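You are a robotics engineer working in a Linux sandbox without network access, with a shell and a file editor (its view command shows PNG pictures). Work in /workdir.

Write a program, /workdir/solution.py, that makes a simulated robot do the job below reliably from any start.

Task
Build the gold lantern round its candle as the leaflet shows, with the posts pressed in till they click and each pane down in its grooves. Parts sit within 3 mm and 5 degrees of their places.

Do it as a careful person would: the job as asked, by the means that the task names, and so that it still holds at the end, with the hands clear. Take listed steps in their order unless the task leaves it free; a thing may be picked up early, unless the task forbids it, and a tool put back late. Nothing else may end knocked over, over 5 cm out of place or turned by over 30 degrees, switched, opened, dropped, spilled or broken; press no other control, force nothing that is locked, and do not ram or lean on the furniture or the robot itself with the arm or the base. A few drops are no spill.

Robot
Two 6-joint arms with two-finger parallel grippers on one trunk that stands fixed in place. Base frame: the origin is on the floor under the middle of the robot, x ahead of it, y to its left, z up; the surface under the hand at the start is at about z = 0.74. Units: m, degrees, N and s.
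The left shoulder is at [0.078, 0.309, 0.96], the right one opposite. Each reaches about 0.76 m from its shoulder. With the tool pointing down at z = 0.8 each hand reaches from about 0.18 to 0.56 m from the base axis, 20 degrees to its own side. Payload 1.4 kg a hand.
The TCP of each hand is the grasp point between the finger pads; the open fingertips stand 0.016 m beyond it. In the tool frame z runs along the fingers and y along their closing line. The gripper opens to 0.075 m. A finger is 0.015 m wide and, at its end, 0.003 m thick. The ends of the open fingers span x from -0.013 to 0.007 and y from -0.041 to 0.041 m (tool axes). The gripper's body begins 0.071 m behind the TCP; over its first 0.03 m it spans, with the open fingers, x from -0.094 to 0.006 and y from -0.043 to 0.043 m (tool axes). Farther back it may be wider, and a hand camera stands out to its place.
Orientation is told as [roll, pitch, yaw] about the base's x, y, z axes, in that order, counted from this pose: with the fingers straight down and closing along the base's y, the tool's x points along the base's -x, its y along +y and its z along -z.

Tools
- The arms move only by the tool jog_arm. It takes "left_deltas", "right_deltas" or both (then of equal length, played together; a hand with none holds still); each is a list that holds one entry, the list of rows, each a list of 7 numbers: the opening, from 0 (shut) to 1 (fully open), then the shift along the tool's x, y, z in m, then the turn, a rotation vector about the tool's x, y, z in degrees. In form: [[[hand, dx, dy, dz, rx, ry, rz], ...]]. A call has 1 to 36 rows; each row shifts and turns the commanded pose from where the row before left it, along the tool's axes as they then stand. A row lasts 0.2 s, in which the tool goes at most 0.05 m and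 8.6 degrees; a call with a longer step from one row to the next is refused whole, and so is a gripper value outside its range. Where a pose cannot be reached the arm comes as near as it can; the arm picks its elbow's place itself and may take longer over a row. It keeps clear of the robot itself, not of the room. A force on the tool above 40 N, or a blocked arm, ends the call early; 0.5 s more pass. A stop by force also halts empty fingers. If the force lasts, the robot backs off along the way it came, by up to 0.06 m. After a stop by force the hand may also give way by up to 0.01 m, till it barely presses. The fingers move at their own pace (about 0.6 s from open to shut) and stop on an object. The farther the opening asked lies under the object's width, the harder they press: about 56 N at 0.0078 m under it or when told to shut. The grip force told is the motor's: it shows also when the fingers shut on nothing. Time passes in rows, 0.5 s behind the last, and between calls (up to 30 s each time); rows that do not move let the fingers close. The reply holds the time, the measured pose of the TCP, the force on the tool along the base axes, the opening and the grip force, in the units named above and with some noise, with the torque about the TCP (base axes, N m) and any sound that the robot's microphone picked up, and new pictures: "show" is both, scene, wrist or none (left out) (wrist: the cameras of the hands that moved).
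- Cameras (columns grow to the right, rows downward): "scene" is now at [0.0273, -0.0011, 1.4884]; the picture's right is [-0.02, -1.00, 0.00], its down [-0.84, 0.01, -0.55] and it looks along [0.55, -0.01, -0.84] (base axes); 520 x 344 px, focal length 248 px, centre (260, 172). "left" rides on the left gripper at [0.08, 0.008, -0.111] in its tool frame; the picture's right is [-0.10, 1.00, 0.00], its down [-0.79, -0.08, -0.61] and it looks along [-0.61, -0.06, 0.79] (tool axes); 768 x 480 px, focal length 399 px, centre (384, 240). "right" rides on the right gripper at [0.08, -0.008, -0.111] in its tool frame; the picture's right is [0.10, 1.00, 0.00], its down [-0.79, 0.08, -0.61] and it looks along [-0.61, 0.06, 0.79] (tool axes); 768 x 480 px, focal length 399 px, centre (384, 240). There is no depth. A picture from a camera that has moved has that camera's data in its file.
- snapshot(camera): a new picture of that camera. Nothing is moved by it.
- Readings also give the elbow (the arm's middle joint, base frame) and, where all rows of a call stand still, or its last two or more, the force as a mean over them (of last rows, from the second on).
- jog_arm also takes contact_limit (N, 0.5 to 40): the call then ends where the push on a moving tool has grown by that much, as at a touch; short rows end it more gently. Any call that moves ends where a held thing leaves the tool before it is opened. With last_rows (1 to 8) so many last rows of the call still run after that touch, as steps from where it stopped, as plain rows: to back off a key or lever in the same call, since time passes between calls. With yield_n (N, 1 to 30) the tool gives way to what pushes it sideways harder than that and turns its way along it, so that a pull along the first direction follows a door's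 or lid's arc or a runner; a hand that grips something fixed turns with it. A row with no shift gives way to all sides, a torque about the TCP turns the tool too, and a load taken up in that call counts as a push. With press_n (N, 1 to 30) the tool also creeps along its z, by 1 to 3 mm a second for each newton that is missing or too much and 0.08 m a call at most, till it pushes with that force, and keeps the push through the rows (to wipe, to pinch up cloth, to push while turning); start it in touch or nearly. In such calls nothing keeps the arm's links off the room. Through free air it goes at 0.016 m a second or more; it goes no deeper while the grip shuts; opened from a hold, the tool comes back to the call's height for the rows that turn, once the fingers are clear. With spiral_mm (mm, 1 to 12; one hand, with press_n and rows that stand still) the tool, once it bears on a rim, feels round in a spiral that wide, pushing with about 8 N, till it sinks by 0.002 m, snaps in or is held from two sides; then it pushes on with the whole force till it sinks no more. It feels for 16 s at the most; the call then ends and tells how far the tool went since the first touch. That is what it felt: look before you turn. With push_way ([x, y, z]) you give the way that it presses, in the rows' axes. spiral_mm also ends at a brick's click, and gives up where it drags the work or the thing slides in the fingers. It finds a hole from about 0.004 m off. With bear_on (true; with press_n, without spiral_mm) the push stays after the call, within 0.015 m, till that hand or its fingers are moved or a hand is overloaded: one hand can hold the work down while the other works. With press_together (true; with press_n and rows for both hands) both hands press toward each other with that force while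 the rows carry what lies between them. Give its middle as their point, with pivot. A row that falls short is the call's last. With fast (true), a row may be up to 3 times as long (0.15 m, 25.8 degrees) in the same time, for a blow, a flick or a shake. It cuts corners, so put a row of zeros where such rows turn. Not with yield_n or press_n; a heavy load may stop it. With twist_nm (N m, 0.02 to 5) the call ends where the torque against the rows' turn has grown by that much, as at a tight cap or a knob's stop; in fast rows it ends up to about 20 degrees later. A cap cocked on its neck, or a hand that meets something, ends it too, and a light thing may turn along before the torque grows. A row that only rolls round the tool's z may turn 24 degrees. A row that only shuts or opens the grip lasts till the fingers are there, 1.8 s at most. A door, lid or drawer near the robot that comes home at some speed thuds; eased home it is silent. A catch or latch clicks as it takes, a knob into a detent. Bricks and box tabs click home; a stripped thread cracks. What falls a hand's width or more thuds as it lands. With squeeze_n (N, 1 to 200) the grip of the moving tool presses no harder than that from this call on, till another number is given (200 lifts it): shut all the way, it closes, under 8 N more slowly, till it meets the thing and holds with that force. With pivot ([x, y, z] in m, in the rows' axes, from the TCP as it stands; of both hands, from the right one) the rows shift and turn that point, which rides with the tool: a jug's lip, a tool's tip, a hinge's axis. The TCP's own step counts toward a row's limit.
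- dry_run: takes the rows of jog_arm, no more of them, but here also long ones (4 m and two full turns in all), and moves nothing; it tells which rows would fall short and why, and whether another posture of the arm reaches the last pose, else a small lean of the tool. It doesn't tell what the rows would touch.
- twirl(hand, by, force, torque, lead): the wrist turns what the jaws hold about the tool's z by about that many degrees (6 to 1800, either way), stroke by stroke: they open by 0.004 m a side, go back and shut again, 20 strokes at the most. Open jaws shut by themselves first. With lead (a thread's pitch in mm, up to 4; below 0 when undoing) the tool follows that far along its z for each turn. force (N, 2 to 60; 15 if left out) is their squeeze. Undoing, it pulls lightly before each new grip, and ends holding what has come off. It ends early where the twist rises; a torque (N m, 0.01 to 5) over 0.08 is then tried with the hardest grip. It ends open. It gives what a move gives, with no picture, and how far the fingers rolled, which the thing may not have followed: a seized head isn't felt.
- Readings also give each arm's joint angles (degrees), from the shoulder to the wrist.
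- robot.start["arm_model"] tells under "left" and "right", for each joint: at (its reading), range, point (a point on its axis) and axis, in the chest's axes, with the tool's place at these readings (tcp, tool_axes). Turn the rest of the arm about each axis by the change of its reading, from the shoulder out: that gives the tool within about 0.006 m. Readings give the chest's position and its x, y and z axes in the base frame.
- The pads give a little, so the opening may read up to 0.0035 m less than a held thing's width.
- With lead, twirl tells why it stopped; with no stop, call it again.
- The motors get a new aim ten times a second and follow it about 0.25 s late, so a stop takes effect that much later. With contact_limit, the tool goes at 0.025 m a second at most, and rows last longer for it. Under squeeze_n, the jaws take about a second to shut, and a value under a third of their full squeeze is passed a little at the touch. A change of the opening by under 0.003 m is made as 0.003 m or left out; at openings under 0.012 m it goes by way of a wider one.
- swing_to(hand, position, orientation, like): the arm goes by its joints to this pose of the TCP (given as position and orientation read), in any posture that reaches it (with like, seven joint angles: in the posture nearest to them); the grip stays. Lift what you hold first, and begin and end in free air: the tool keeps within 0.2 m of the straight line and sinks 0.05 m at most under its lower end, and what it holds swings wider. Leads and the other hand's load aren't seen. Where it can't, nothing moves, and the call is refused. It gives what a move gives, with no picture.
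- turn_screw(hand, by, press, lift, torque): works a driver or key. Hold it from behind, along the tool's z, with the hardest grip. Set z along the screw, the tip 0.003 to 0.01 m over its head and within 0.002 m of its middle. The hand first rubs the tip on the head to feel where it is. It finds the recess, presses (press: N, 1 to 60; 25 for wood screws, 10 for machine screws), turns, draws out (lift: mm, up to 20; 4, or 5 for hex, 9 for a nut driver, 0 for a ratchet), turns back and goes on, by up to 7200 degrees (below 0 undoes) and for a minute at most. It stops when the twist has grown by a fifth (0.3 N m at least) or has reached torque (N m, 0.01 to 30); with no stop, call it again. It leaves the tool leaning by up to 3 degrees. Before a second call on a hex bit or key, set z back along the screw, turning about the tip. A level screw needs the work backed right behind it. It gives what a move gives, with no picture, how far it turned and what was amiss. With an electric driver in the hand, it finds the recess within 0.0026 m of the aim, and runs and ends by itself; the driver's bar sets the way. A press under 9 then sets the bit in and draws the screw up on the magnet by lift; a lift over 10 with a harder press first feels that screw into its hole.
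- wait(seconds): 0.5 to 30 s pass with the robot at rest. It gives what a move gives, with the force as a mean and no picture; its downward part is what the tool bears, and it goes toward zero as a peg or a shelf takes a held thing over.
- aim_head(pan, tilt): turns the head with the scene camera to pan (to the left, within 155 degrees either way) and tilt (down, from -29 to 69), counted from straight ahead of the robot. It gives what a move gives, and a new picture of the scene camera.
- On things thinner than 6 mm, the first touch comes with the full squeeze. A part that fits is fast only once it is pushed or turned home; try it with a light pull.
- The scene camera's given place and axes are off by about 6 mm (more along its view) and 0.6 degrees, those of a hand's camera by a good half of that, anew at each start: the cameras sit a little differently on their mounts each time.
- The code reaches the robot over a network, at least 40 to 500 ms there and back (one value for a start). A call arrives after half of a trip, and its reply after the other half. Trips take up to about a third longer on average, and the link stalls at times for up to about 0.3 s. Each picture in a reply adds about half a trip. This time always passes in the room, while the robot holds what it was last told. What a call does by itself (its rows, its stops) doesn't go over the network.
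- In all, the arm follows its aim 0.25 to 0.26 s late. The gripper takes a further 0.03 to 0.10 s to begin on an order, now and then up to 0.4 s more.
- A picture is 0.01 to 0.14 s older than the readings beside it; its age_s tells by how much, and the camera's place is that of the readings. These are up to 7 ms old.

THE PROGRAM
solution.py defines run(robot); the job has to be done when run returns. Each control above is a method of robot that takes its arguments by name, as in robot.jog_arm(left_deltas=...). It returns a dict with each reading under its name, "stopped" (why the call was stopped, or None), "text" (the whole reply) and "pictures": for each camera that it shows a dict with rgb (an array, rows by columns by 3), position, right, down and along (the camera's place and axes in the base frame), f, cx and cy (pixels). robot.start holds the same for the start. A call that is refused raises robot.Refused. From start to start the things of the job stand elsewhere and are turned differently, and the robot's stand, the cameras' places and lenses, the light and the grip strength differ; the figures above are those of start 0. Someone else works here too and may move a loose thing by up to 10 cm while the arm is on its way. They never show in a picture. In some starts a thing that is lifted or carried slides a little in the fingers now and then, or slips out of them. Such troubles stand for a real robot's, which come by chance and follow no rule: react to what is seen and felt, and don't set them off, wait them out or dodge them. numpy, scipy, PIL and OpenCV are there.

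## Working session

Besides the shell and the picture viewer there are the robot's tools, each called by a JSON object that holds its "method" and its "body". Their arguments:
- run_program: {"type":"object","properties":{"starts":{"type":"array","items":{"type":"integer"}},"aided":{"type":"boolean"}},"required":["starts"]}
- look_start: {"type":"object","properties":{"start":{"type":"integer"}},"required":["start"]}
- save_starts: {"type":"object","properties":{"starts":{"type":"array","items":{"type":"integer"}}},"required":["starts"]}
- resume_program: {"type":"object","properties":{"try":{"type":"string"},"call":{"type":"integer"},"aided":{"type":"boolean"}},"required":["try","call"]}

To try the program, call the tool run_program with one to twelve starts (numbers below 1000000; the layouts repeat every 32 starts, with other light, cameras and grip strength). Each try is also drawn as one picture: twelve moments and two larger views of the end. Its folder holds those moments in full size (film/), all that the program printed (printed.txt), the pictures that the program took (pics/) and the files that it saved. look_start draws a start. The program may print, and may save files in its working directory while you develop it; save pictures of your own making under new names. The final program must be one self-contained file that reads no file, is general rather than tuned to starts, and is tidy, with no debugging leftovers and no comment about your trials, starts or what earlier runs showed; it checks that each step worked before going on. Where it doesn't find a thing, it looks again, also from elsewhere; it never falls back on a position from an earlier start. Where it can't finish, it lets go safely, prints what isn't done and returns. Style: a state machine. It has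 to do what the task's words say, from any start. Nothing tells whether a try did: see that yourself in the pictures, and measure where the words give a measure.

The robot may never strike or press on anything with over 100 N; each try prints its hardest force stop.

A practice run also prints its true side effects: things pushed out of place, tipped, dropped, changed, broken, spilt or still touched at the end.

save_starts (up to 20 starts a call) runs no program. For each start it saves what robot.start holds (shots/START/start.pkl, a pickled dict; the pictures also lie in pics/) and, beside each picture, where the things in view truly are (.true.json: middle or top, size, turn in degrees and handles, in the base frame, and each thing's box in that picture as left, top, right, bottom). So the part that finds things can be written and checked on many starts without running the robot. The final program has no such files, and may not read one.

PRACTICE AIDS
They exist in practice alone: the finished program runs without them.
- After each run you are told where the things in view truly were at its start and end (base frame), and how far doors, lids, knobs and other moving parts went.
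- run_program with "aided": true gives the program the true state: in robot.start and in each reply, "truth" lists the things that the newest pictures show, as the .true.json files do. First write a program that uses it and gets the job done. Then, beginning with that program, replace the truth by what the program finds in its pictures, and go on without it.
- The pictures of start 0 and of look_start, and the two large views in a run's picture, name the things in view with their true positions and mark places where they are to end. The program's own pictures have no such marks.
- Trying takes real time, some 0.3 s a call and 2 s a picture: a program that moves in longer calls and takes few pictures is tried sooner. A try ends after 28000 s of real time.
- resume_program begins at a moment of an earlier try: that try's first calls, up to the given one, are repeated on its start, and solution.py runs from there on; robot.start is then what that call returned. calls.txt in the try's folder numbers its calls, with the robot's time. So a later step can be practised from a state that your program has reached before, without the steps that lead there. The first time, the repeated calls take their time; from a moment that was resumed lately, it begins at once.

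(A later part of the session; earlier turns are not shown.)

```bash
cd /workdir; cat src/24_parts.py src/26_bulk.py src/28_belief.py
```

```text
def base_shape():
    side = [line((-63, 63, 19.8), (63, 63, 19.8), 4.5), line((-67.6, 67.6, 1.3), (67.6, 67.6, 1.3), 6),
            line((63, 63, 6), (63, 63, 19.8)), outline(corners(6.35, 6.35, 20, 48, 48), 3)]
    rings = [circle(24.85, 29, 36), circle(22.3, 29, 36), circle(24.9, 20, 36)]
    solids = [block(67.6, 67.6, 1, 5), block(63, 63, 5, 19.8), cylinder(24.85, 20, 29)]
    return Shape(solids, [fourfold(np.vstack(side))] + rings, warm=True)


def post_shape():
    """Its origin is at the shoulder, where the tenon begins."""
    low, high, top = (corners(r, r, z, 5.75, 5.75) for r, z in ((3.25, 0), (3.25, 116), (2, 120)))
    ribs = [hull(np.array(low + high + top) @ rot(Z * 90 * k)) for k in range(4)]
    side = [line(low[k], high[k], 8, 3) for k in (1, 2, 3)]
    side += [line(a, b, 9, 1) for a, b in ((top[1], top[2]), (top[2], top[3]), (low[1], low[2]), (low[2], low[3]),
                                          (high[2], top[2]), ((-2.5, 5, 120), (2.5, 5, 120)))]
    side += [line((6, 6, -1), (6, 6, -10), 2.5), line((-4.2, 4.2, -13), (4.2, 4.2, -13), 2.5)]
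    tenon = hull(corners(6, 6, 0) + corners(6, 6, -10) + corners(4.2, 4.2, -13))
    return Shape(ribs + [block(5, 5, 0, 120), tenon], [fourfold(np.vstack(side))], warm=True)


def pane_shape():
    """Its origin is at the middle of its lower edge, which runs along x."""
    def node(i, j):
        return 35.3 * i, 0, 3.2 + 37 * j
    wires = [line(node(i, 0), node(i, 3), 7, 4) for i in (-1, 1)]
    wires += [line(node(-1, j), node(1, j), 7, 4) for j in (0, 3)]
    wires += [line(node(i + 0.5, j + 0.5), node(i + a, j + b), 20, 7)
              for i in (-1, 0) for j in range(3) for a in (0, 1) for b in (0, 1)]
    wires = np.vstack(wires)

    def wire_flanks(eye):
        way = np.cross(wires[:, 3:], eye - wires[:, :3])
        way = np.hstack([way / np.linalg.norm(way, axis=1)[:, None] * 0.00115, 0 * way])
        near = wires + [0, np.sign(eye[1]) * 0.0021, 0, 0, 0, 0]
        facing = abs(unit(eye - [0, 0, 0.06])[1]) > 0.2
        return np.vstack([near + way, near - way]) if facing else np.zeros((0, 6))
    return Shape([block(42.4, 2, 0, 117)], box_edges(42.4, 2, 0, 117, 4.5), wire_flanks)


def roof_shape():
    levels = [(62, 0), (62, 10.6), (29.2, 23.7), (10.6, 39.4)]
    side = [line((-a, a, z), (a, a, z), 5) for a, z in levels]
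    side += [line((a, a, z), (b, b, w)) for (a, z), (b, w) in zip(levels, levels[1:])]
    rings = [corners(a, a, z) for a, z in levels]
    ball = np.vstack([round_points(13.3 * np.cos(k), 57.8 + 13.3 * np.sin(k), 8) for k in (-1.2, -0.4, 0.4, 1.2)])

    def ball_outline(eye):
        centre = Z * 0.0578
        way = unit(eye - centre)
        across = unit(np.cross(way, Z))
        R, ring = np.stack([across, np.cross(way, across), way]), circle(13.7, 0, 20)
        return np.hstack([ring[:, :3] @ R + centre, ring[:, 3:] @ R])
    solids = [hull(rings[0] + rings[1] + rings[2]), hull(rings[2] + rings[3]), hull(ball)]
    return Shape(solids, [fourfold(np.vstack(side))], ball_outline, warm=True)


def candle_shape():
    return Shape([cylinder(20, 0, 61.5), cylinder(3.5, 61.5, 80)], [circle(20, 0, 36), circle(20, 61.5, 36)],
                 lambda eye: flanks(20, 0, 61.5, eye))


def block_shape(half_x, half_y, height):
    return Shape([block(half_x, half_y, 0, height)], box_edges(half_x, half_y, 0, height, 6), warm=True)


SHAPES = {"base": base_shape(), "post": post_shape(), "pane": pane_shape(), "roof": roof_shape(),
          "candle": candle_shape(), "post block": block_shape(115, 28, 19.7),
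          "pane block": block_shape(55, 95, 25.7)}
# --------------------------------------------------------------------------
# Bulk, for keeping clear: boxes for what stands, balls for what moves
# --------------------------------------------------------------------------
def lattice(xs, ys, zs):
    return np.array(list(itertools.product(xs, ys, zs)), float)


def border(half_x, half_y, z, step):
    points = corners(half_x, half_y, z)
    return np.vstack([line(a, b, step, 0)[:-1, :3] for a, b in zip(points, points[1:] + points[:1])]) * 1000


def balls(*groups):
    """Rows of centre and radius in m, from groups of (points, radius) in mm."""
    return np.vstack([np.c_[np.reshape(points, (-1, 3)), np.full(np.size(points) // 3, r)] for points, r in groups]) / 1000


# Half length, half width, bottom, top and corner radius, in mm.
BOXES = {"base": [(68, 68, 0, 5, 0), (65, 65, 5, 20, 0), (25, 25, 20, 29, 25)],
         "candle": [(20, 20, 0, 62, 20), (4, 4, 62, 80, 4)],
         "post": [(9, 9, -13, 120, 0)],
         "pane": [(42.5, 2, 0, 117, 0)],
         "roof": [(63.5, 63.5, 0, 12, 0), (48, 48, 12, 22, 0), (28, 28, 22, 31, 0), (16, 16, 31, 41, 0),
                  (13, 13, 41, 72, 13)],
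         "post block": [(115, 28, 0, 20, 0)],
         "pane block": [(55, 95, 0, 26, 0)],
         "platform": [(160, 440, 0, 45, 0)]}
BALLS = {"base": balls((border(58, 58, 10, 17), 10)),
         "candle": balls((lattice([0], [0], (20, 45, 60)), 20), (round_points(16, 4, 8), 4)),
         "post": balls((lattice([0], [0], range(8, 115, 15)), 12), ((0, 0, -6), 7)),
         "pane": balls((border(40, 56, 0, 12)[:, [0, 2, 1]] + [0, 0, 58.5], 2.5),
                       (lattice((-20, 0, 20), [0], (20, 45, 70)), 2.5)),
         "roof": balls((border(57, 57, 6, 15), 6), (lattice((-30, 0, 30), (-30, 0, 30), [12]), 12)),
         "post block": balls((border(105, 18, 10, 18), 10)),
         "pane block": balls((border(42, 82, 13, 20), 13))}
PLATFORM = shift(z=0.85)
PLATFORM_SHAPE = Shape([block(160, 440, 0, 45)])
HAND_BALLS = balls((lattice((-79, -56, -33, -9), (-30, 0, 30), [-86]), 19), (lattice([-44], [0], (-120, -160)), 36),
                   ((84, 0, -122), 30), ((45, 0, -128), 20), ((12, 0, -122), 20))
FINGER_BALLS = balls(([(5.2, 1.4, 14), (-3.4, 1.4, 14)], 1.6), (lattice((4.5, -3, -11), [2.2], [5]), 2.4),
                     (lattice((3.8, -7, -18), [3], [-4]), 3.2), (lattice((3, -10, -24), [4], [-13]), 4.2),
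                     (lattice((0, -16, -33), [7], [-25]), 7), (lattice((-3, -22, -42), [11], [-40]), 10),
                     (lattice((-6, -28, -50), [14], [-56]), 13))
LIMB_BALLS = {1: balls((lattice([0], [0], (70, 135, 200)), 42)),
              2: balls(((0, 0, 0), 55), (lattice([-60], [0], (45, 95, 145, 195, 245)), 38)),
              3: balls(((0, 0, -65), 42))}
LIMB_SHAPES = {1: Shape([block(40, 40, 0, 290)]), 2: Shape([block(36, 36, -10, 275, x=-55)]),
               3: Shape([block(40, 36, -105, 30)]),
               6: Shape([block(34, 34, -195, -101, x=-44), block(50, 24, -145, -113, x=58)])}


def moved_balls(T, rows):
    """Balls carried by one pose or by many."""
    centres = rows[:, :3] @ np.swapaxes(T[..., :3, :3], -1, -2) + T[..., None, :3, 3]
    return np.concatenate([centres, np.broadcast_to(rows[:, 3:], centres.shape[:-1] + (1,))], -1)


def arm_balls(frames, opening, load=()):
    """The balls of an arm in many postures; load is given in the tool's frame."""
    finger = FINGER_BALLS + [0, opening / 2, 0, 0]
    hand = np.vstack([HAND_BALLS, finger, finger * [1, -1, 1, 1], *load])
    return np.concatenate([moved_balls(frames[:, link], rows) for link, rows in [*LIMB_BALLS.items(), (6, hand)]], 1)


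class Obstacles:
    """The table, the robot's platform, things given as (kind, pose), and balls."""

    def __init__(self, things, other_balls=(), table=True):
        self.things, self.balls = [("platform", PLATFORM)] + list(things), other_balls
        self.floor = TABLE if table else 0.0

    def gaps(self, rows):
        """The least gap for each set of balls."""
        centres, radii = rows[..., :3], rows[..., 3]
        gaps = centres[..., 2] - self.floor
        for kind, T in self.things:
            local = (centres - T[:3, 3]) @ T[:3, :3] * 1000
            for half_x, half_y, low, high, radius in BOXES[kind]:
                x, y = np.abs(local[..., 0]) - half_x + radius, np.abs(local[..., 1]) - half_y + radius
                flat = np.hypot(np.maximum(x, 0), np.maximum(y, 0)) + np.minimum(np.maximum(x, y), 0) - radius
                up = np.abs(local[..., 2] - (low + high) / 2) - (high - low) / 2
                gap = np.hypot(np.maximum(flat, 0), np.maximum(up, 0)) + np.minimum(np.maximum(flat, up), 0)
                gaps = np.minimum(gaps, gap / 1000)
        for ball in self.balls:
            gaps = np.minimum(gaps, np.sqrt(((centres - ball[:3]) ** 2).sum(-1)) - ball[3])
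        return (gaps - radii).min(-1)


# --------------------------------------------------------------------------
# What is believed about the places of cameras, hands and things
# --------------------------------------------------------------------------
def doubt(across, up, tilt, yaw):
    """Standard deviations, in mm and degrees, of a nudge."""
    return np.array([across, across, up, tilt, tilt, yaw], float)


class Belief:
    """All estimated values, with their joint covariance."""

    def __init__(self):
        self.x, self.covariance = np.zeros(0), np.zeros((0, 0))

    def add(self, sigma):
        slots = slice(len(self.x), len(self.x) + len(sigma))
        self.x = np.pad(self.x, (0, len(sigma)))
        self.covariance = np.pad(self.covariance, (0, len(sigma)))
        self.loosen(slots, sigma)
        return slots

    def loosen(self, slots, sigma, keep=1.0):
        """Keep a part of what is known of some values, and add doubt."""
        self.x[slots] *= keep
        self.covariance[slots] *= keep
        self.covariance[:, slots] *= keep
        self.covariance[slots, slots] += np.diag(np.square(sigma))

    def expect_small(self, slope, sigma):
        """Take it that slope @ x is zero, give or take sigma."""
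        cross = self.covariance @ slope.T
        self.covariance -= cross @ np.linalg.solve(slope @ cross + sigma ** 2 * np.eye(len(slope)), cross.T)

    def save(self):
        return self.x.copy(), self.covariance.copy()

    def restore(self, saved):
        self.x, self.covariance = saved[0].copy(), saved[1].copy()


class Node:
    """Something whose pose, relative to a parent or to the room, is estimated."""

    def __init__(self, belief, sigma, local=np.eye(4)):
        self.belief, self.slots = belief, belief.add(sigma)
        self.parent, self.local = None, local

    def relative(self, x):
        return self.local @ nudge(x)

    def pose(self):
        T = self.relative(self.belief.x[self.slots])
        return T if self.parent is None else self.parent.pose() @ T

    def point(self):
        return self.pose()[:3, 3]

    def slope(self):
        """The twist (m, radians, about the room's origin) for a unit change of each value."""
        x = self.belief.x[self.slots]
        above = np.eye(4) if self.parent is None else self.parent.pose()
        slope = np.zeros((6, len(self.belief.x))) if self.parent is None else self.parent.slope()
        back = inv(above @ self.relative(x))
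        for k, step in enumerate(np.eye(len(x)) * 1e-4):
            D = (above @ self.relative(x + step) @ back - np.eye(4)) * 1e4
            slope[:, self.slots.start + k] = [*D[:3, 3], D[2, 1], D[0, 2], D[1, 0]]
        return slope

    def loosen(self, sigma):
        self.belief.loosen(self.slots, sigma)

    def put(self, parent, local, sigma):
        """Begin anew from this pose."""
        self.parent, self.local = parent, local
        self.belief.loosen(self.slots, sigma, keep=0.0)


class Thing(Node):
    def __init__(self, belief, kind, shape=None):
        super().__init__(belief, np.zeros(6))
        self.kind, self.shape = kind, shape or SHAPES[kind]
        self.known = False

    def put(self, parent, local, sigma):
        super().put(parent, local, sigma)
        self.known = True

    def placed(self):
        return self.known and (not isinstance(self.parent, Thing) or self.parent.placed())
```

```bash
cd /workdir; cat src/30_vision.py src/32_search.py
```

```text
# --------------------------------------------------------------------------
# Pictures, and fitting the edges of known shapes to them
# --------------------------------------------------------------------------
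class View:
    """A picture, and the node that stands for its camera."""

    def __init__(self, picture, camera, noise=1.5):
        self.camera, self.noise = camera, noise
        self.f = float(picture["f"])
        self.centre = np.array([picture["cx"], picture["cy"]], float) - 0.5
        self.size = np.array(picture["rgb"].shape[1::-1])
        r, g, b = cv2.split(cv2.GaussianBlur(picture["rgb"].astype(np.float32), (0, 0), 0.7))
        grey = (r + g + b) / 3
        self.channels = cv2.merge([grey, 1.2 * (r - b), 1.2 * (r + b - 2 * g)])
        r, g, b = np.log(r + 12), np.log(g + 12), np.log(b + 12)
        self.tints = cv2.merge([r - b, r + b - 2 * g, np.log(grey + 12)])

    def pixels(self, points):
        """Pixels of points given in the camera's frame."""
        return points[..., :2] / np.maximum(points[..., 2:], 1e-3) * self.f + self.centre

    def rays(self, pixels):
        """Directions, in the camera's frame, through pixels."""
        flat = (np.asarray(pixels, float) - self.centre) / self.f
        return np.concatenate([flat, np.ones_like(flat[..., :1])], -1)

    def inside(self, pixels, margin=0):
        return np.all((pixels >= margin) & (pixels <= self.size - 1 - margin), -1)


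def camera_pose(picture):
    axes = np.array([picture["right"], picture["down"], picture["along"]], float).T
    return pose(Rotation.from_matrix(axes).as_matrix(), picture["position"])


def sample(image, pixels):
    """Values of an image at a two-dimensional array of pixels."""
    pixels = np.asarray(pixels, np.float32)
    return cv2.remap(image, pixels[..., 0], pixels[..., 1], cv2.INTER_LINEAR,
                     borderMode=cv2.BORDER_REPLICATE)


def blocked(solids, eye, points, grow):
    """Which points the convex solids, grown by a margin, hide from the eye."""
    hidden = np.zeros(len(points), bool)
    for planes in solids:
        at_eye = planes[:, :3] @ eye + planes[:, 3] - grow
        at_point = points @ planes[:, :3].T + planes[:, 3] - grow
        slope = at_point - at_eye
        cross = -at_eye / np.where(np.abs(slope) < 1e-12, 1e-12, slope)
        enter = np.where(slope < 0, cross, 0).max(1)
        leave = np.where(slope >= 0, cross, 1).min(1)
        hidden |= np.maximum(enter, 0) < np.minimum(leave, 1)
    return hidden


def hidden_by(screens, eye, points):
    """Which points are hidden by screens, each a shape, its pose and a margin."""
    hidden = np.zeros(len(points), bool)
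    for shape, T, margin in screens:
        back = inv(T)
        hidden[~hidden] = blocked(shape.solids, carry(back, eye), carry(back, points[~hidden]), margin)
    return hidden


def visible_edges(view, things, screens):
    """The edge samples that a view should show, no closer than three pixels:
    their points and directions in the room, and the numbers of their things."""
    camera = view.camera.pose()
    eye, back = camera[:3, 3], inv(camera)
    poses = [thing.pose() for thing in things]
    found = [np.zeros((0, 7))]
    for number, (thing, T) in enumerate(zip(things, poses)):
        own_eye = carry(inv(T), eye)
        edges = thing.shape.edges_from(own_eye)
        seen = carry(back @ T, edges[:, :3])
        edges = edges[(seen[:, 2] > 0.02) & view.inside(view.pixels(seen), 3)]
        edges = edges[~blocked(thing.shape.solids, own_eye, edges[:, :3], -0.0003)]
        found.append(np.c_[carry(T, edges[:, :3]), edges[:, 3:] @ T[:3, :3].T, np.full(len(edges), number)])
    found = np.vstack(found)
    found = found[~hidden_by(screens, eye, found[:, :3])]
    for number, (thing, T) in enumerate(zip(things, poses)):
        found = found[(found[:, 6] == number) | ~hidden_by([(thing.shape, T, -0.0002)], eye, found[:, :3])]
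    cells = view.pixels(carry(back, found[:, :3])) // 3
    found = found[np.sort(np.unique(cells @ [1, 1000], return_index=True)[1])]
    return found[:, :3], found[:, 3:6], found[:, 6].astype(int)


class Samples:
    """A view's edge samples: pixels, normals, and how far each moves along its
    normal for a unit change of each estimated value."""

    def __init__(self, view, things, screens, slopes):
        points, ways, self.numbers = visible_edges(view, things, screens)
        camera = view.camera.pose()
        seen = carry(inv(camera), points)
        self.view, self.pixels = view, view.pixels(seen)
        along = view.pixels(seen + ways @ camera[:3, :3] * 1e-4) - self.pixels
        self.normals = along[:, ::-1] * [1, -1] / (np.linalg.norm(along, axis=1)[:, None] + 1e-9)
        push = np.c_[self.normals, -(self.normals * seen[:, :2]).sum(1) / seen[:, 2]] * view.f / seen[:, 2:]
        push = push @ camera[:3, :3].T
        wrench = np.c_[push, np.cross(points, push)]
        self.slope, self.signs = -wrench @ slopes[view.camera], np.zeros(len(points))
        for number in np.unique(self.numbers):
            own, thing = self.numbers == number, things[number]
            self.slope[own] += wrench[own] @ slopes[thing]
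            if thing.shape.warm:
                behind = [carry(camera, view.rays(self.pixels[own] + self.normals[own] * k) * (seen[own, 2:] + 0.3))
                          for k in (-2, 2)]
                covered = [hidden_by([(thing.shape, thing.pose(), 0)], camera[:3, 3], far) for far in behind]
                self.signs[own] = covered[0] * 1.0 - covered[1]

    def profiles(self, reach):
        """Edge strength along each normal. A sign tells that the colour gets less
        warm along the normal, as it does from gold to the background."""
        steps = np.arange(-reach - 1, reach + 2)
        track = self.pixels[:, None] + self.normals[:, None] * steps[None, :, None]
        along = self.normals[:, None, ::-1] * [1.5, -1.5]
        values = sum(sample(self.view.channels, track + along * k) for k in (-1, 0, 1)) / 3
        change = values[:, 2:] - values[:, :-2]
        size = np.linalg.norm(change, axis=2)
        agree = -change[..., 1] / (size + 1e-6) * self.signs[:, None]
        strength = size / (cv2.blur(values[..., 0], (9, 1))[:, 1:-1] + 25)
        strength *= np.where(self.signs[:, None] != 0, np.clip(0.55 + agree, 0.15, 1.3), 1)
        return strength * self.view.inside(track[:, 1:-1], 1)


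def nearest_peaks(strength, spread):
    """For each sample and each offset: the best edge nearby and its weight."""
    n, width = strength.shape
    left, mid, right = strength[:, :-2], strength[:, 1:-1], strength[:, 2:]
    is_peak = (mid > left) & (mid >= right) & (mid > 0.035)
    fine = 0.5 * (left - right) / np.minimum(left - 2 * mid + right, -1e-6)
    steps = np.arange(width) - width // 2
    places = steps[1:-1] + np.clip(fine, -0.5, 0.5)
    weights = np.where(is_peak, mid ** 2 / (mid ** 2 + 0.10 ** 2), 0)
    best = np.argsort(-weights, 1)[:, :8]
    places, weights = np.take_along_axis(places, best, 1), np.take_along_axis(weights, best, 1)
    near = weights[:, None] / (1 + ((places[:, None] - steps[None, :, None]) / spread) ** 2)
    pick = near.argmax(2)
    return np.take_along_axis(places, pick, 1), np.take_along_axis(weights, pick, 1)


def best_step(J, strength, noise, used, tries, spreads):
    """The step, in standard deviations, that lays the samples on the strongest
    edges, tried from many random beginnings. used is the step already taken."""
    reach, size, rows = strength.shape[1] // 2, J.shape[1], np.arange(len(J))
    outer = (J[:, :, None] * J[:, None, :]).reshape(len(J), -1)
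    steps = np.random.default_rng(0).normal(size=(tries, size)) - used
    steps *= np.minimum(1, 0.6 * reach / (np.sqrt(((steps @ J.T) ** 2).mean(1)) + 1e-9))[:, None]
    steps[0] = 0
    for spread in spreads:
        places, weights = nearest_peaks(strength, spread)
        for _ in range(4):
            at = steps @ J.T
            index = np.clip(np.rint(at).astype(int) + reach, 0, 2 * reach)
            aim, weight = places[rows, index], weights[rows, index]
            near = 1 / (1 + ((aim - at) / spread) ** 2)
            trust = weight * near ** 2 / noise ** 2
            H = (trust @ outer).reshape(-1, size, size) + np.eye(size)
            steps = np.linalg.solve(H, ((trust * aim) @ J - used)[..., None])[..., 0]
        scores = (weight * near).sum(1) - ((used + steps) ** 2).sum(1)
        order = np.argsort(-scores)
        steps, best = steps[order[:len(order) // 3 + 1]], order[0]
    return steps[0], H[best], (np.abs(aim - at)[best] < 1.3) & (weight[best] > 0.2)


class Fit:
    """For each thing, which of its edge samples in view met an edge."""

    def __init__(self, met):
        self.met = met

    def count(self, thing):
        return len(self.met.get(thing, ()))

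    def share(self, *things):
        met = np.concatenate([self.met.get(thing, ()) for thing in things or self.met] + [()])
        return float(met.mean()) if len(met) else 0.0


def fit_edges(belief, views, things, screens):
    """Change the belief so that the things' edges lie on those in the pictures.
    screens() gives what else hides them."""
    prior = belief.x.copy()
    values, vectors = np.linalg.eigh(belief.covariance)
    root = vectors * np.sqrt(np.maximum(values, 0))
    used = np.zeros(len(prior))
    slopes = {node: node.slope() @ root for node in things + [view.camera for view in views]}
    for stage, spreads in enumerate(((5, 3, 1.5), (2, 1.2), (1.0,))):
        groups = [Samples(view, things, screens(), slopes) for view in views]
        groups = [group for group in groups if len(group.pixels)]
        if not groups:
            return Fit({})
        J = np.vstack([group.slope for group in groups])
        ways = np.linalg.eigh(J.T @ J)[1][:, ::-1]
        effects = np.abs(J @ ways).max(0)
        reach, tries, keep = 6, 1, effects >= min(0.03, effects.max())
        if stage == 0:
            range_px = np.percentile(np.linalg.norm(J, axis=1), 90)
            reach, tries = int(np.clip(3 * range_px + 3, 6, 60)), int(np.clip(3 * range_px ** 2, 12, 400))
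            keep = effects >= min(max(0.7, np.sort(effects)[-min(18, len(effects))]), effects.max())
        ways = ways[:, keep]
        strength = np.vstack([group.profiles(reach) for group in groups])
        noise = np.concatenate([np.full(len(group.pixels), group.view.noise) for group in groups])
        step, H, met = best_step(J @ ways, strength, noise, used @ ways, tries, spreads)
        used += ways @ step
        belief.x = prior + root @ used
    learnt = root @ ways
    belief.covariance = belief.covariance - learnt @ (np.eye(len(H)) - np.linalg.inv(H)) @ learnt.T
    numbers = np.concatenate([group.numbers for group in groups])
    return Fit({thing: met[numbers == number] for number, thing in enumerate(things)})


# --------------------------------------------------------------------------
# Searching the whole table for a thing by its colours
# --------------------------------------------------------------------------
CELL = 0.004
SEARCH_X, SEARCH_Y = np.arange(0.05, 0.98, CELL), np.arange(-0.74, 0.74, CELL)


def ramp(values, zero, one):
    return np.clip((values - zero) / (one - zero), 0, 1)


def colour_maps(view):
    """How gold, wooden, pink or cream each pixel is, judged against the table."""
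    spots = np.array([(x, y, TABLE) for x in np.arange(0.26, 0.62, 0.01) for y in np.arange(-0.4, 0.4, 0.01)])
    pixels = view.pixels(carry(inv(view.camera.pose()), spots))
    pixels = pixels[view.inside(pixels)]
    tints = sample(view.tints, pixels[None])[0] if len(pixels) > 50 else view.tints[::9, ::9].reshape(-1, 3)
    tints = tints[tints[:, 2] >= np.percentile(tints[:, 2], 90) - 0.9]
    table = np.median(tints[tints[:, 0] <= np.median(tints[:, 0])], 0)
    warm, rosy, light = cv2.split(view.tints - table)
    gold = ramp(rosy, -0.15, -0.3) * ramp(warm, 0.35, 0.6)
    pink = ramp(rosy, 0.0, 0.08) * ramp(warm, 0.12, 0.28)
    wood = ramp(warm, 0.28, 0.42) * (1 - gold) * (1 - pink)
    cream = ramp(light, 0.15, 0.4) * ramp(warm, 0.08, 0.16) * ramp(warm, 0.5, 0.35)
    return {"gold": gold, "pink": pink, "wood": wood, "cream": cream, "tinted": ramp(warm, 0.15, 0.35)}


def colour_pattern(kind):
    """Groups of points (mm) on and round a thing, each with a colour and a
    weight, which is negative where that colour should not be."""
    ball = lattice((-6, 6), (-6, 6), (58,))
    if kind == "base":
        return [("gold", 0.5, border(56, 56, 20, 28)), ("gold", 0.5, lattice((-30, 0, 30), (-30, 0, 30), (20,))),
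                ("gold", -0.7, border(78, 78, 10, 30)), ("pink", -1.0, ball)]
    if kind == "roof":
        return [("gold", 0.6, border(54, 54, 12, 27)), ("pink", 0.4, ball), ("gold", -0.7, border(74, 74, 5, 30))]
    if kind == "candle":
        return [("cream", 1.0, np.vstack([round_points(11, z, 6) for z in (40, 60)])),
                ("cream", -1.0, round_points(45, 40, 16))]
    if kind == "post":
        return [("gold", 1.0, lattice((0,), (0,), range(0, 121, 12))),
                ("gold", -0.9, lattice((-20, 20), (-20, 20), range(0, 121, 24)))]
    if kind == "pane":
        return [("pink", 1.0, lattice((-30, -10, 10, 30), (0,), range(12, 110, 19))),
                ("tinted", -0.7, lattice((-55, 55), (0,), range(0, 121, 24))),
                ("tinted", -0.3, lattice((-30, 0, 30), (0,), (-12, 130)))]
    half_x, half_y, height = {"post block": (115, 28, 20), "pane block": (55, 95, 26)}[kind]
    return [("tinted", 0.5, border(half_x - 8, half_y - 8, height, 25)),
            ("wood", 0.5, border(half_x - 8, half_y - 8, height, 25)),
            ("wood", -0.7, border(half_x + 12, half_y + 12, height / 2, 25))]


def colour_search(view, pattern, yaws, count):
    """The likeliest places on the table for a pattern: (score, x, y, yaw)."""
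    maps, back, layers = colour_maps(view), inv(view.camera.pose()), {}
    grid = np.stack(np.meshgrid(SEARCH_X, SEARCH_Y, [TABLE], indexing="ij"), -1)[:, :, 0]
    pad = int(0.15 / CELL)
    rows, columns = len(SEARCH_X) - 2 * pad, len(SEARCH_Y) - 2 * pad
    scores = np.zeros((len(yaws), rows, columns), np.float32)
    for colour, weight, points in pattern:
        for point in points:
            key = colour, round(point[2] / 5) * 0.005
            if key not in layers:
                pixels = view.pixels(carry(back, grid + Z * key[1]))
                layers[key] = (sample(maps[colour], pixels) * view.inside(pixels)).astype(np.float32)
            for score, yaw in zip(scores, yaws):
                i, j = np.clip(np.rint((rot(Z * yaw) @ point)[:2] / 1000 / CELL).astype(int), -pad, pad) + pad
                score += layers[key][i:i + rows, j:j + columns] * (weight / len(points))
    found = []
    for _ in range(count):
        k, i, j = np.unravel_index(scores.argmax(), scores.shape)
        found.append((float(scores[k, i, j]), SEARCH_X[i + pad], SEARCH_Y[j + pad], yaws[k]))
        scores[:, max(i - 10, 0):i + 11, max(j - 10, 0):j + 11] = -1
    return found
```

```bash
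cd /workdir; cat src/40_arm.py src/44_route.py src/48_bench.py
```

```text
# --------------------------------------------------------------------------
# An arm: where it truly is, and how to move it
# --------------------------------------------------------------------------
FULL_OPENING = 0.075
SAG = np.array([0, 0.07, 0.03, 0.6, 0.6, 0])
PLAY = doubt(0.9, 0.9, 0.3, 0.3)


class Trouble(Exception):
    """A step did not work out."""


def distance(A, B):
    """How far apart poses are, a turn counting as it would at 0.2 m."""
    cosine = ((A[..., :3, :3] * B[..., :3, :3]).sum((-1, -2)) - 1) / 2
    return np.linalg.norm(A[..., :3, 3] - B[..., :3, 3], axis=-1) + 0.2 * np.arccos(np.clip(cosine, -1, 1))


class Arm(Node):
    """The estimated values are the joints' offsets and sag, the shift and lean
    of the arm's foot, and some play at the tool that changes as the arm moves."""

    def __init__(self, robot, belief, side):
        super().__init__(belief, np.r_[1.2, 1.2, 1.2, 2.5, 2.5, 2.5, 0, 0.07, 0.1, 0.4, 0.6, 0, 8, 8, 8, 1, 1, 0, PLAY])
        self.robot, self.side = robot, side
        self.play = slice(self.slots.stop - 6, self.slots.stop)
        self.hear(robot.start)
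        self.aim, self.asked_opening = self.read, min(self.opening, FULL_OPENING)
        twist = self.slope()
        belief.expect_small((twist[:3] + np.cross(twist[3:].T, self.point()).T) * 1000, 6.0)
        picture = robot.start["pictures"][side]
        self.told_mount = inv(self.read) @ camera_pose(picture)
        self.camera = Node(belief, np.zeros(6), self.true_mount(picture))
        self.camera.parent = self

    def true_mount(self, picture):
        """The camera's place on the hand, from where it sees the fingers."""
        belief = Belief()
        nominal = pose(self.told_mount[:3, :3], (0.0805, 0.008 * SIDES[self.side], -0.1105))
        camera = Node(belief, doubt(4, 4, 0.3, 0.3), nominal)
        fingers = Thing(belief, "fingers", gripper_shape(self.side, self.opening)[1])
        fit = fit_edges(belief, [View(picture, camera)], [fingers], list)
        return camera.pose() if fit.share() > 0.6 else nominal

    def hear(self, reply):
        R = Rotation.from_euler("xyz", reply[self.side + "_orientation"], degrees=True).as_matrix()
        self.read = pose(R, reply[self.side + "_position"]) @ DOWN
        self.opening, self.squeeze = reply[self.side + "_opening"], reply[self.side + "_gripper_force"]
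        self.force = np.array(reply[self.side + "_ft_force"])

    def view(self):
        picture = self.robot.snapshot(camera=self.side)["pictures"][self.side]
        self.read = camera_pose(picture) @ inv(self.told_mount)
        self.belief.loosen(self.play, PLAY * 0.2)
        return View(picture, self.camera)

    def joints(self):
        return joint_angles(self.side, self.read)[0]

    def frames(self, q, x=None):
        """The true frames for joint readings."""
        x = self.belief.x[self.slots] if x is None else x
        bent = q + x[:6] + (SAG + x[6:12]) * weight_torques(arm_frames(self.side, q))
        frames = about(arm_foot(self.side), nudge(x[12:18])) @ arm_frames(self.side, bent)
        frames[:, 6] = frames[:, 6] @ nudge(x[18:])
        return frames

    def relative(self, x):
        key = self.read.tobytes() + x.tobytes()
        if getattr(self, "key", None) != key:
            self.key, self.tool = key, self.frames(self.joints(), x)[0, 6]
        return self.tool

    def joints_for(self, goals):
        """The joint readings at which the tool is truly at these poses."""
        q = joint_angles(self.side, goals)
        for _ in range(3):
            q = joint_angles(self.side, arm_frames(self.side, q)[:, 6] @ np.linalg.inv(self.frames(q)[:, 6]) @ goals)
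        return q

    def send(self, aims, **options):
        """Command these poses, one a row. Gives the last reply."""
        before = self.joints()
        for first in range(0, len(aims), 36):
            rows = []
            for aim in aims[first:first + 36]:
                step = offset(inv(self.aim) @ aim) * np.repeat([0.001, 1], 3)
                rows.append([self.asked_opening / FULL_OPENING] + step.tolist())
                self.aim = aim
            reply = self.robot.jog_arm(**{self.side + "_deltas": [rows]}, **options)
            self.hear(reply)
            cut_short = reply["stopped"] or "out of reach" in reply["text"]
            if cut_short or "press_n" in options:
                self.aim = self.read
                break
        keep = 0.95 * np.exp(-norm(self.joints() - before) / 40)
        self.belief.loosen(self.play, PLAY * np.sqrt(1 - keep ** 2), keep)
        return reply

    def move(self, goal, step=0.015, rest=0, **options):
        """Go straight to a true pose, keeping the lead that the command has on the arm."""
        now, lead = self.pose(), self.aim @ inv(self.read)
        count = int(distance(now, goal) / step) + 1
        q = self.joints_for(np.array([blend(now, goal, (k + 1) / count) for k in range(count)]))
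        if joint_room(q[-1]) < -5:
            raise Trouble(f"the {self.side} arm cannot reach there")
        aims = [pose(lead[:3, :3] @ T[:3, :3], T[:3, 3] + self.aim[:3, 3] - self.read[:3, 3])
                for T in arm_frames(self.side, q)[:, 6]]
        return self.send(aims + aims[-1:] * rest, **options)

    def grip(self, opening, **options):
        self.asked_opening = min(opening, FULL_OPENING)
        return self.send([self.aim] * 2, **options)


# --------------------------------------------------------------------------
# Routes through free air
# --------------------------------------------------------------------------
def find_route(arm, goal, obstacles, opening, load, margin, random):
    """Joint readings, closely spaced, that lead from the arm's posture to the
    goal with a margin to everything, and the gap at each. None if there is none."""
    ends = np.array([arm.joints(), goal])
    frames = arm.frames(ends)
    end_balls, end_tools = arm_balls(frames, opening, load), frames[:, 6]
    end_gaps = obstacles.gaps(end_balls) - 0.001
    extent = (np.abs(end_balls[..., :2]) + end_balls[..., 3:]).max((0, 1))
    bounds = np.maximum(extent + 0.015, (0.53, 0.56))

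    def check(q):
        frames = arm.frames(q)
        rows = arm_balls(frames, opening, load)
        gaps = obstacles.gaps(rows)
        needed = np.minimum(margin, (end_gaps + 0.2 * distance(frames[:, 6, None], end_tools)).min(1))
        within = (np.abs(rows[..., :2]) + rows[..., 3:] < bounds).all((1, 2))
        return gaps, (gaps >= needed) & within

    def stretch(a, b):
        return np.linspace(a, b, int(np.abs(b - a) @ [0.6, 0.6, 0.5, 0.4, 0.4, 0.2] / 0.45) + 2)[1:]

    nodes = ends
    for count in (0, 80, 240):
        part = random.choice([0, 0.1, 0.5, 0.9, 1], (count, 1))
        extra = ends[0] + (ends[1] - ends[0]) * part
        extra += random.normal(size=(count, 6)) * [10, 22, 22, 25, 12, 12] * random.uniform(0.2, 1.2, (count, 1))
        extra = extra[joint_room(extra) > 3]
        nodes = np.vstack([nodes, extra[check(extra)[1]]]) if len(extra) else nodes
        tools = arm.frames(nodes)[:, 6]
        costs, tried = distance(tools[:, None], tools) + 0.03, {}
        for _ in range(150):
            lengths, before = dijkstra(costs, indices=0, return_predecessors=True)
            if lengths[1] > 5:
                break
            order = [1]
            while order[0]:
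                order.insert(0, before[order[0]])
            legs = list(zip(order, order[1:]))
            for a, b in legs:
                if (a, b) not in tried:
                    q = stretch(nodes[a], nodes[b])
                    tried[a, b] = (q, *check(q))
                if not tried[a, b][2].all():
                    costs[a, b] = costs[b, a] = 9
                    break
            else:
                return [tried[leg][:2] for leg in legs]
    return None


def paced(side, start, legs):
    """Poses to command, one a row: slower at corners and where the gap is small."""
    aims = [start]
    for q, gaps in legs:
        tools = arm_frames(side, q)[:, 6]
        left = np.minimum(distance(tools, aims[-1]), distance(tools, tools[-1]))
        steps = np.clip(np.minimum(gaps, 0.012 + 0.7 * left), 0.008, 0.04)
        for k, T in enumerate(tools):
            ahead = tools[min(k + 1, len(tools) - 1)]
            turn = norm(rotvec(aims[-1][:3, :3].T @ ahead[:3, :3]))
            if k == len(tools) - 1 or distance(aims[-1], ahead) > steps[k] or turn > 8:
                aims.append(T)
    return aims[1:]


# --------------------------------------------------------------------------
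# The bench: all things, and keeping track of them
# --------------------------------------------------------------------------
POST_HOLES = [shift(x, 0, 0.02) for x in (-0.09, -0.03, 0.03, 0.09)]
PANE_SLOTS = [shift(0, y, 0.006) for y in (-0.075, -0.025, 0.025, 0.075)]
PERIODS = {"base": 90, "roof": 90, "candle": 1, "post block": 180, "pane block": 180}


class Bench:
    def __init__(self, robot):
        self.robot, self.belief, self.random = robot, Belief(), np.random.default_rng(1)
        self.left, self.right = self.arms = [Arm(robot, self.belief, side) for side in SIDES]
        self.head = Node(self.belief, [3.5, 3.5, 7, 0.5, 0.5, 0.5])
        kinds = ["base", "roof", "post block", "pane block", "candle"] + ["post"] * 4 + ["pane"] * 4
        self.things = [Thing(self.belief, kind) for kind in kinds]
        self.base, self.roof, self.post_block, self.pane_block, self.candle = self.things[:5]
        self.posts, self.panes = self.things[5:9], self.things[9:]
        for post, hole in zip(self.posts, POST_HOLES):
            post.put(self.post_block, hole, doubt(0.3, 0.2, 0.4, 0.8))
        for pane, slot in zip(self.panes, PANE_SLOTS):
            pane.put(self.pane_block, slot, [0.7, 0.4, 0.2, 0.6, 0.2, 0.4])

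    def other(self, arm):
        return self.right if arm is self.left else self.left

    def placed(self):
        return [thing for thing in self.things if thing.placed()]

    def family(self, head):
        """A thing or an arm's load, with all that rides on it."""
        members = [head] if isinstance(head, Thing) else []
        for thing in self.things:
            if thing.parent is head and thing.known:
                members += self.family(thing)
        return members

    def load(self, arm):
        return [moved_balls(inv(arm.pose()) @ thing.pose(), BALLS[thing.kind]) for thing in self.family(arm)]

    def obstacles(self, arm, without=(), other_arm=True):
        things = [(thing.kind, thing.pose()) for thing in self.placed()
                  if thing not in without and thing not in self.family(arm)]
        if not other_arm:
            return Obstacles(things)
        other = self.other(arm)
        rows = arm_balls(other.frames(other.joints()), other.opening)[0]
        return Obstacles(things, rows[(rows[:, 3] > 0.0095) | (rows[:, 3] < 0.002)] + [0, 0, 0, 0.004])

    def screens(self):
        screens = [(PLATFORM_SHAPE, PLATFORM, 0.005)]
        for arm in self.arms:
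            frames = arm.frames(arm.joints())[0]
            screens.append((gripper_shape(arm.side, arm.opening)[0], frames[6], 0.001))
            screens += [(shape, frames[link], 0.0) for link, shape in LIMB_SHAPES.items()]
        return screens

    def scene_view(self):
        picture = self.robot.snapshot(camera="scene")["pictures"]["scene"]
        self.head.local = camera_pose(picture)
        return View(picture, self.head, noise=2.0)

    def fit(self, views, things=None):
        return fit_edges(self.belief, views, self.placed() if things is None else things, self.screens)

    def judge(self, views):
        """Fit the belief to views. Gives the things that are seen where they are
        believed to be, and those that should show but do not."""
        def poor(fit):
            return [thing for thing in fit.met if fit.count(thing) >= 25 and fit.share(thing) < 0.55]

        saved, things = self.belief.save(), self.placed()
        fit = self.fit(views)
        suspects, missing, astray = poor(fit), [], fit.share() < 0.55
        for _ in range(2):
            if not poor(fit):
                break
            self.belief.restore(saved)
            for thing in suspects:
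                thing.loosen(self.stray(thing) * (thing not in missing))
            for arm in self.arms:
                self.belief.loosen(arm.play, PLAY * 4 * (astray and any(view.camera is arm.camera for view in views)))
            fit = self.fit(views, [thing for thing in things if thing not in missing])
            missing += poor(fit)
        if poor(fit) or fit.share() < 0.55:
            self.belief.restore(saved)
            return [], missing
        return [thing for thing in fit.met if fit.count(thing) >= 20 and fit.share(thing) >= 0.55], missing

    @staticmethod
    def stray(thing):
        """How far a thing may have got from its place and still be fitted."""
        if thing.parent is None:
            return doubt(7, 0.1, 0.05, 5)
        return doubt(3, 4, 3, 3) if isinstance(thing.parent, Arm) else doubt(1, 3, 1.5, 1.5)

    def look(self, *arms):
        return self.judge([arm.view() for arm in arms])

    def travel(self, arm, goal):
        """Take the tool to a true pose by a route that keeps clear of everything."""
        q = arm.joints_for(goal)[0]
        opening = arm.opening if self.family(arm) else max(arm.opening, arm.asked_opening)
        for margin in (0.025, 0.014, 0.007):
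            legs = find_route(arm, q, self.obstacles(arm), opening, self.load(arm), margin, self.random)
            if legs:
                break
        else:
            raise Trouble(f"the {arm.side} arm has no free way")
        reply = arm.send(paced(arm.side, arm.aim, legs))
        if reply["stopped"] or distance(arm.pose(), goal) > 0.03:
            raise Trouble(f"the {arm.side} arm did not get there: {reply['stopped']}")

    def park(self, arm):
        s = SIDES[arm.side]
        goal = tool_pose((0.27, 0.40 * s, 1.03), 15 * s, 20)
        if distance(arm.pose(), goal) > 0.03:
            self.travel(arm, goal)

    def pattern(self, thing):
        riders = [rider for rider in self.family(thing)[1:] if rider.kind in ("post", "pane")]
        own = 0.5 if riders else 1.0
        groups = [(colour, weight * own, points) for colour, weight, points in colour_pattern(thing.kind)]
        for rider in riders:
            colour, weight, points = colour_pattern(rider.kind)[0]
            groups.append((colour, weight * 0.5 / len(riders), carry(rider.local, points / 1000) * 1000))
        return groups

    def search(self, thing, view):
        """Look for a thing all over the table. Tells whether it was found."""
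        thing.known = False
        taken, saved, trials = Obstacles([(t.kind, t.pose()) for t in self.placed()], table=False), self.belief.save(), []
        for score, x, y, yaw in colour_search(view, self.pattern(thing), np.arange(0, PERIODS[thing.kind], 6), 6):
            T = standing(x, y, yaw, TABLE)
            if score < 0.45 or taken.gaps(moved_balls(T, BALLS[thing.kind])) < -0.012:
                continue
            thing.put(None, T, doubt(6, 0.1, 0.05, 4))
            fit = self.fit([view])
            trials.append((score + fit.share(*self.family(thing)), score, T, self.belief.save()))
            self.belief.restore(saved)
        thing.known = False
        if trials:
            merit, _, thing.local, state = max(trials, key=lambda trial: trial[0])
            thing.known = merit > 1.45
            if thing.known:
                self.belief.restore(state)
        return thing.known
```

```bash
cd /workdir; cat src/52_plan.py dev/load.py dev/p1.py dev/s3.py
```

```text
# --------------------------------------------------------------------------
# Choosing grips, a place to watch from, and a site for the base
# --------------------------------------------------------------------------
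PAD = shift(-0.002, 0, 0.007)
SOCKETS = [spin(90 * k) @ shift(0.048, 0.048, 0.02) for k in range(4)]
GROOVES = [spin(90 * k) @ shift(0, 0.048, 0.02) for k in range(4)]
CANDLE_PLACE, ROOF_PLACE = shift(z=0.02), shift(z=0.134)


class Handling:
    """How a kind of thing is held. holds are (cost, tool pose in the thing's frame);
    the thing looks the same after a turn by period. Lengths are in m."""

    def __init__(self, holds, period, width, opening, back, lift, rise):
        self.costs, self.holds = (np.array(column) for column in zip(*holds))
        self.turns = turns(2, np.arange(0, 360, period))
        self.width, self.opening, self.back, self.lift, self.rise = width, opening, back, lift, rise

    def tools(self, T):
        """Tool poses for each hold and each turn, with the thing at T."""
        return T @ self.turns @ self.holds[:, None]


def holds(point, yaws, tilts, best_tilt, at=PAD):
    return [(abs(tilt - best_tilt) / 60, tool_pose(point, yaw, tilt) @ inv(at)) for yaw in yaws for tilt in tilts]


HANDLING = {
    "candle": Handling(holds((0, 0, 0.045), [0], range(0, 66, 8), 16), 15, 0.04, 0.075, 0.055, 0.02, 0.025),
    "post": Handling(holds((0, 0, 0.087), [0], range(8, 56, 6), 22), 90, 0.018, 0.042, 0.055, 0.026, 0.026),
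    "pane": Handling(holds((0, 0, 0.105), [0], range(-30, 46, 5), 20), 180, 0.004, 0.026, 0.04, 0.028, 0.132),
    "roof": Handling(holds((0, 0, 0.058), range(0, 90, 15), range(0, 46, 9), 18), 90, 0.028, 0.06, 0.045, 0.02, 0.022),
    "base": Handling(holds((0, 0, 0.0225), range(0, 90, 15), range(0, 41, 8), 8, shift(0.004, 0, 0.016)), 90,
                     0.05, 0.075, 0.04, 0.008, 0.008),
}


def ease(arm, handling, T, obstacles, lift):
    """For each hold and turn, from 1 down to 0 or less: how well the arm reaches
    a thing at T, lifts it and backs off from it, clear of the obstacles."""
    tools = handling.tools(T)
    flat = tools.reshape(-1, 4, 4)
    phases = np.stack([flat, flat @ shift(z=-handling.back), shift(z=lift) @ flat], 1)
    quality = np.full(len(flat), -1.0)
    near = joint_room(joint_angles(arm.side, flat)) > -7
    if near.any():
        q = arm.joints_for(phases[near].reshape(-1, 4, 4))
        gaps = obstacles.gaps(arm_balls(arm.frames(q), handling.opening))
        quality[near] = np.minimum((joint_room(q) - 1) / 20, (gaps - 0.002) / 0.012).reshape(-1, 3).min(1)
    return np.minimum(quality, 1).reshape(tools.shape[:2])


def strain(quality):
    return np.where(quality > 0, (1 - quality) ** 2 * 2, np.inf)


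def best_grip(bench, thing, goal, arms, handling=None):
    """The cheapest way to take a thing to a goal: (cost, arm, tool pose in the thing's frame)."""
    handling, options = handling or HANDLING[thing.kind], []
    for arm in arms:
        obstacles = bench.obstacles(arm, [thing], other_arm=False)
        take = strain(ease(arm, handling, thing.pose(), obstacles, handling.lift))
        leave = strain(ease(arm, handling, goal, obstacles, handling.rise)).min(1)
        costs = take + (leave + handling.costs)[:, None]
        hold, turn = np.unravel_index(costs.argmin(), costs.shape)
        options.append((costs[hold, turn], arm, handling.turns[turn] @ handling.holds[hold]))
    return min(options, key=lambda option: option[0])


def best_turn(bench, arm, thing, goal, handling):
    """Of the poses at the goal that look alike, the easiest for a held thing, and its cost."""
    held = Handling([(0, inv(thing.pose()) @ arm.pose())], 360 / len(handling.turns), handling.width,
                    handling.opening, handling.back, handling.lift, handling.rise)
    costs = strain(ease(arm, held, goal, bench.obstacles(arm, other_arm=False), handling.rise))[0]
    costs = costs + 0.1 * distance(held.tools(goal)[0], arm.pose())
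    return held.turns[costs.argmin()], costs.min()


def best_view(bench, arm, target, points, across=None, busy=None):
    """A tool pose from which the arm's camera sees points round a target well, if
    possible at right angles to a direction. busy gives tool poses and the load of
    the other arm, the first of them as it will stand for the picture."""
    obstacles, other = bench.obstacles(arm, other_arm=busy is None), bench.other(arm)
    screens = [(thing.shape, thing.pose(), -0.001) for thing in bench.placed() if thing.parent is not other]
    screens.append((PLATFORM_SHAPE, PLATFORM, 0.0))
    frames = other.frames(other.joints() if busy is None else other.joints_for(busy[0]))
    if busy is not None:
        rows = arm_balls(frames, 0.05, busy[1]).reshape(-1, 4)
        obstacles.balls = rows[rows[:, 3] > 0.0095] + [0, 0, 0, 0.008]
    screens += [(shape, frames[0, link], 0.0) for link, shape in LIMB_SHAPES.items()]
    screens.append((gripper_shape(other.side, other.opening)[0], frames[0, 6], 0.0))
    tools, merits = [], []
    for yaw, slope, span in itertools.product(range(-180, 180, 15), (16, 26, 37, 49, 62), (0.23, 0.28, 0.34, 0.42)):
        way = -tool_pose((0, 0, 0), yaw, 90 - slope)[:3, 2]
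        T = tool_pose((0, 0, 0), yaw, 62 - slope)
        T[:3, 3] = target + way * span - T[:3, :3] @ arm.camera.local[:3, 3]
        tools.append(T)
        merits.append((1.15 - (0 if across is None else (way @ across) ** 2)) * np.cos(np.radians(slope - 20)) / span)
    tools, merits = np.array(tools), np.array(merits)
    near = joint_room(joint_angles(arm.side, tools)) > 8
    tools, merits = tools[near], merits[near]
    q = arm.joints_for(tools)
    rows = arm_balls(arm.frames(q), FULL_OPENING)
    inside = (np.abs(rows[..., :2]) + rows[..., 3:] < np.maximum((0.55, 0.56), np.abs(target[:2]))).all((1, 2))
    free = inside & (joint_room(q) > 4) & (obstacles.gaps(rows) > 0.018)
    own, best = gripper_shape(arm.side, FULL_OPENING)[0], (0.0, None)
    for merit, T in sorted(zip(merits[free], tools[free]), key=lambda pair: -pair[0]):
        if merit <= best[0]:
            break
        camera = T @ arm.camera.local
        seen = carry(inv(camera), points)
        shown = (np.abs(seen[:, :2]) < seen[:, 2:] * (0.9, 0.57)).all(1)
        shown &= ~hidden_by(screens + [(own, T, 0.003)], camera[:3, 3], points)
        merit *= shown.mean() ** 2 * (1 - 0.3 * min(1, float(distance(T, arm.pose())) / 0.3))
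        best = max(best, (merit, T), key=lambda pair: pair[0])
    return best[1]


def site_cost(bench, site, movable):
    """How hard it would be to build on a base at this site; infinite if it cannot be done."""
    lantern = [("post", site @ socket) for socket in SOCKETS]
    cost = 0.0
    for arm, parts, places in ((bench.left, bench.posts, SOCKETS), (bench.right, bench.panes, GROOVES),
                               (bench.left, [bench.roof], [ROOF_PLACE])):
        handling, worst = HANDLING[parts[0].kind], 0.0
        obstacles = bench.obstacles(arm, movable + parts[:1] * (len(parts) == 1), other_arm=False)
        leave = [strain(ease(arm, handling, site @ place, obstacles, handling.rise)).min(1) for place in places]
        for part in (part for part in parts if part.placed() and part.parent is not bench.base):
            around = bench.obstacles(arm, movable + parts, other_arm=False)
            take = strain(ease(arm, handling, part.pose(), around, handling.lift)).min(1)
            if take.min() == np.inf:
                take = handling.costs
            else:
                around.things += lantern
                take = strain(ease(arm, handling, part.pose(), around, handling.lift)).min(1)
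            worst = max(worst, *[(take + place + handling.costs).min() for place in leave])
        cost += worst
    return cost


def best_site(bench, movable):
    """Where the base should stand, and the cost. Things in movable are not in the way."""
    here = bench.base.pose()
    others = Obstacles([(thing.kind, thing.pose()) for thing in bench.placed() if thing not in movable], table=False)
    sites = np.array([standing(x, y, yaw, TABLE) for x, y, yaw in
                      lattice(np.arange(0.28, 0.45, 0.02), np.arange(-0.21, 0.1, 0.02), (-12, 3, 18))])
    gaps = others.gaps(moved_balls(sites, BALLS["base"]))
    guesses = np.linalg.norm(sites[:, :2, 3] - (0.33, -0.06), axis=1) * 4 + np.abs(sites[:, 1, 0] - 0.05) * 0.5
    guesses += np.where(gaps > 0.015, ramp(gaps, 0.05, 0.015) * 0.5, np.inf)
    best = (site_cost(bench, here, movable) - 0.2 + norm(here[:2, 3] - (0.33, -0.06)) * 4, here)
    for _ in range(12):
        k = guesses.argmin()
        if guesses[k] < best[0]:
            best = min(best, (guesses[k] + site_cost(bench, sites[k], movable), sites[k]), key=lambda pair: pair[0])
        guesses[distance(sites, sites[k]) < 0.03] = np.inf
    return best


import glob,pickle,sys,os,time
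W='/workdir/'
def source(upto=99): return ''.join(open(f).read() for f in sorted(glob.glob(W+'src/*.py')) if int(os.path.basename(f)[:2])<=upto)
open(W+'dev/_all.py','w').write(source())
from _all import *
np.set_printoptions(precision=2,suppress=True,linewidth=170)
def grid(ims,cols,out='a',flip=True):
    ims=[i[::-1,::-1] if flip else i for i in ims]
    H=max(a.shape[0] for a in ims);Wd=max(a.shape[1] for a in ims)
    ims=[cv2.copyMakeBorder(np.ascontiguousarray(a),0,H-a.shape[0],0,Wd-a.shape[1],0) for a in ims]
    while len(ims)%cols: ims.append(ims[0]*0)
    cv2.imwrite(W+'view/%s.png'%out,np.vstack([np.hstack(ims[i:i+cols]) for i in range(0,len(ims),cols)]))
def rpy2R(o): return Rotation.from_euler('xyz',o,degrees=True).as_matrix()@np.diag([-1.,1,-1])
import json
NAMES={'lantern base':'base','lantern roof':'roof','lantern candle':'candle','lantern post':'post','trellis pane':'pane','post block':'post block','slotted block':'pane block'}
def truth_things(items):
    out=[]
    for t in items:
        if t['name'] in NAMES:
            k=NAMES[t['name']];z=t['foot_top_z'][0]+(.013 if k=='post' else 0)
            T=standing(*t['centre'][:2],t['yaw'],z)
            if not any(k==a and norm(T[:3,3]-b[:3,3])<.005 for a,b in out): out.append((k,T))
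    return out
_LAY={}
def layout(start):
    s=start%32
    if s not in _LAY:
        items=sum([json.load(open(f))['things'] for f in glob.glob(W+f'shots/{s}/pics/*.true.json')],[])
        _LAY[s]=truth_things(items)
    return _LAY[s]

def shot(s): return pickle.load(open(W+f'shots/{s}/start.pkl','rb'))
class Fake:
    def __init__(s,d): s.start=d
    def snapshot(s,camera): return s.start
def true_bench(s):
    B=Bench(Fake(shot(s)));L=layout(s);tr=dict(L)
    for k,blk,z in(('post','post block',0),('pane','pane block',0)):
        P=[T for kk,T in L if kk==k]
        if blk not in tr: tr[blk]=standing(*np.mean([T[:2,3] for T in P],0),yaw_of(P[0]),.74)
    for th in B.things[:5]: th.put(None,tr[th.kind],np.zeros(6))
    return B
from load import *
for s in range(32):
    B=true_bench(s);t=time.time();o='%2d'%s
    for mov in([B.base],[B.base,B.candle]):
        c,T=best_site(B,mov);o+=' | %.2f %s %3d'%(c,T[:2,3],wrap(yaw_of(T),90))
    g=best_grip(B,B.base,T,B.arms);o+=' | base %.2f %s'%(g[0],g[1].side)
    g=best_grip(B,B.candle,T@CANDLE_PLACE,B.arms);o+=' | candle %.2f %s'%(g[0],g[1].side)
    g=best_grip(B,B.candle,B.base.pose()@CANDLE_PLACE,B.arms);o+=' first %.2f %s'%(g[0],g[1].side)
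    print(o,round(time.time()-t,1))
from load import *
class Fake:
    def __init__(s,d): s.start=d
    def snapshot(s,camera): return s.start
for s in map(int,sys.argv[1:]):
    t=time.time();B=Bench(Fake(shot(s)));v=B.scene_view();tr=dict(layout(s));print('start',s,round(time.time()-t,1))
    for th in B.things[:5]: B.search(th,v)
    print([ (th.kind,np.round((th.point()-tr[th.kind][:3,3])[:2]*1000,1),round(wrap(yaw_of(th.pose())-yaw_of(tr[th.kind]),PERIODS[th.kind]),1)) for th in B.things[:5] if th.known and th.kind in tr],round(time.time()-t,1))
    f=B.fit([a.view() for a in B.arms]);print({th.kind:(f.count(th),round(f.share(th),2)) for th in B.things if f.count(th)},round(time.time()-t,1))
    print([ (th.kind,np.round((th.point()-tr[th.kind][:3,3])[:2]*1000,1),round(wrap(yaw_of(th.pose())-yaw_of(tr[th.kind]),PERIODS[th.kind]),1)) for th in B.things[:5] if th.known and th.kind in tr],round(time.time()-t,1))
```

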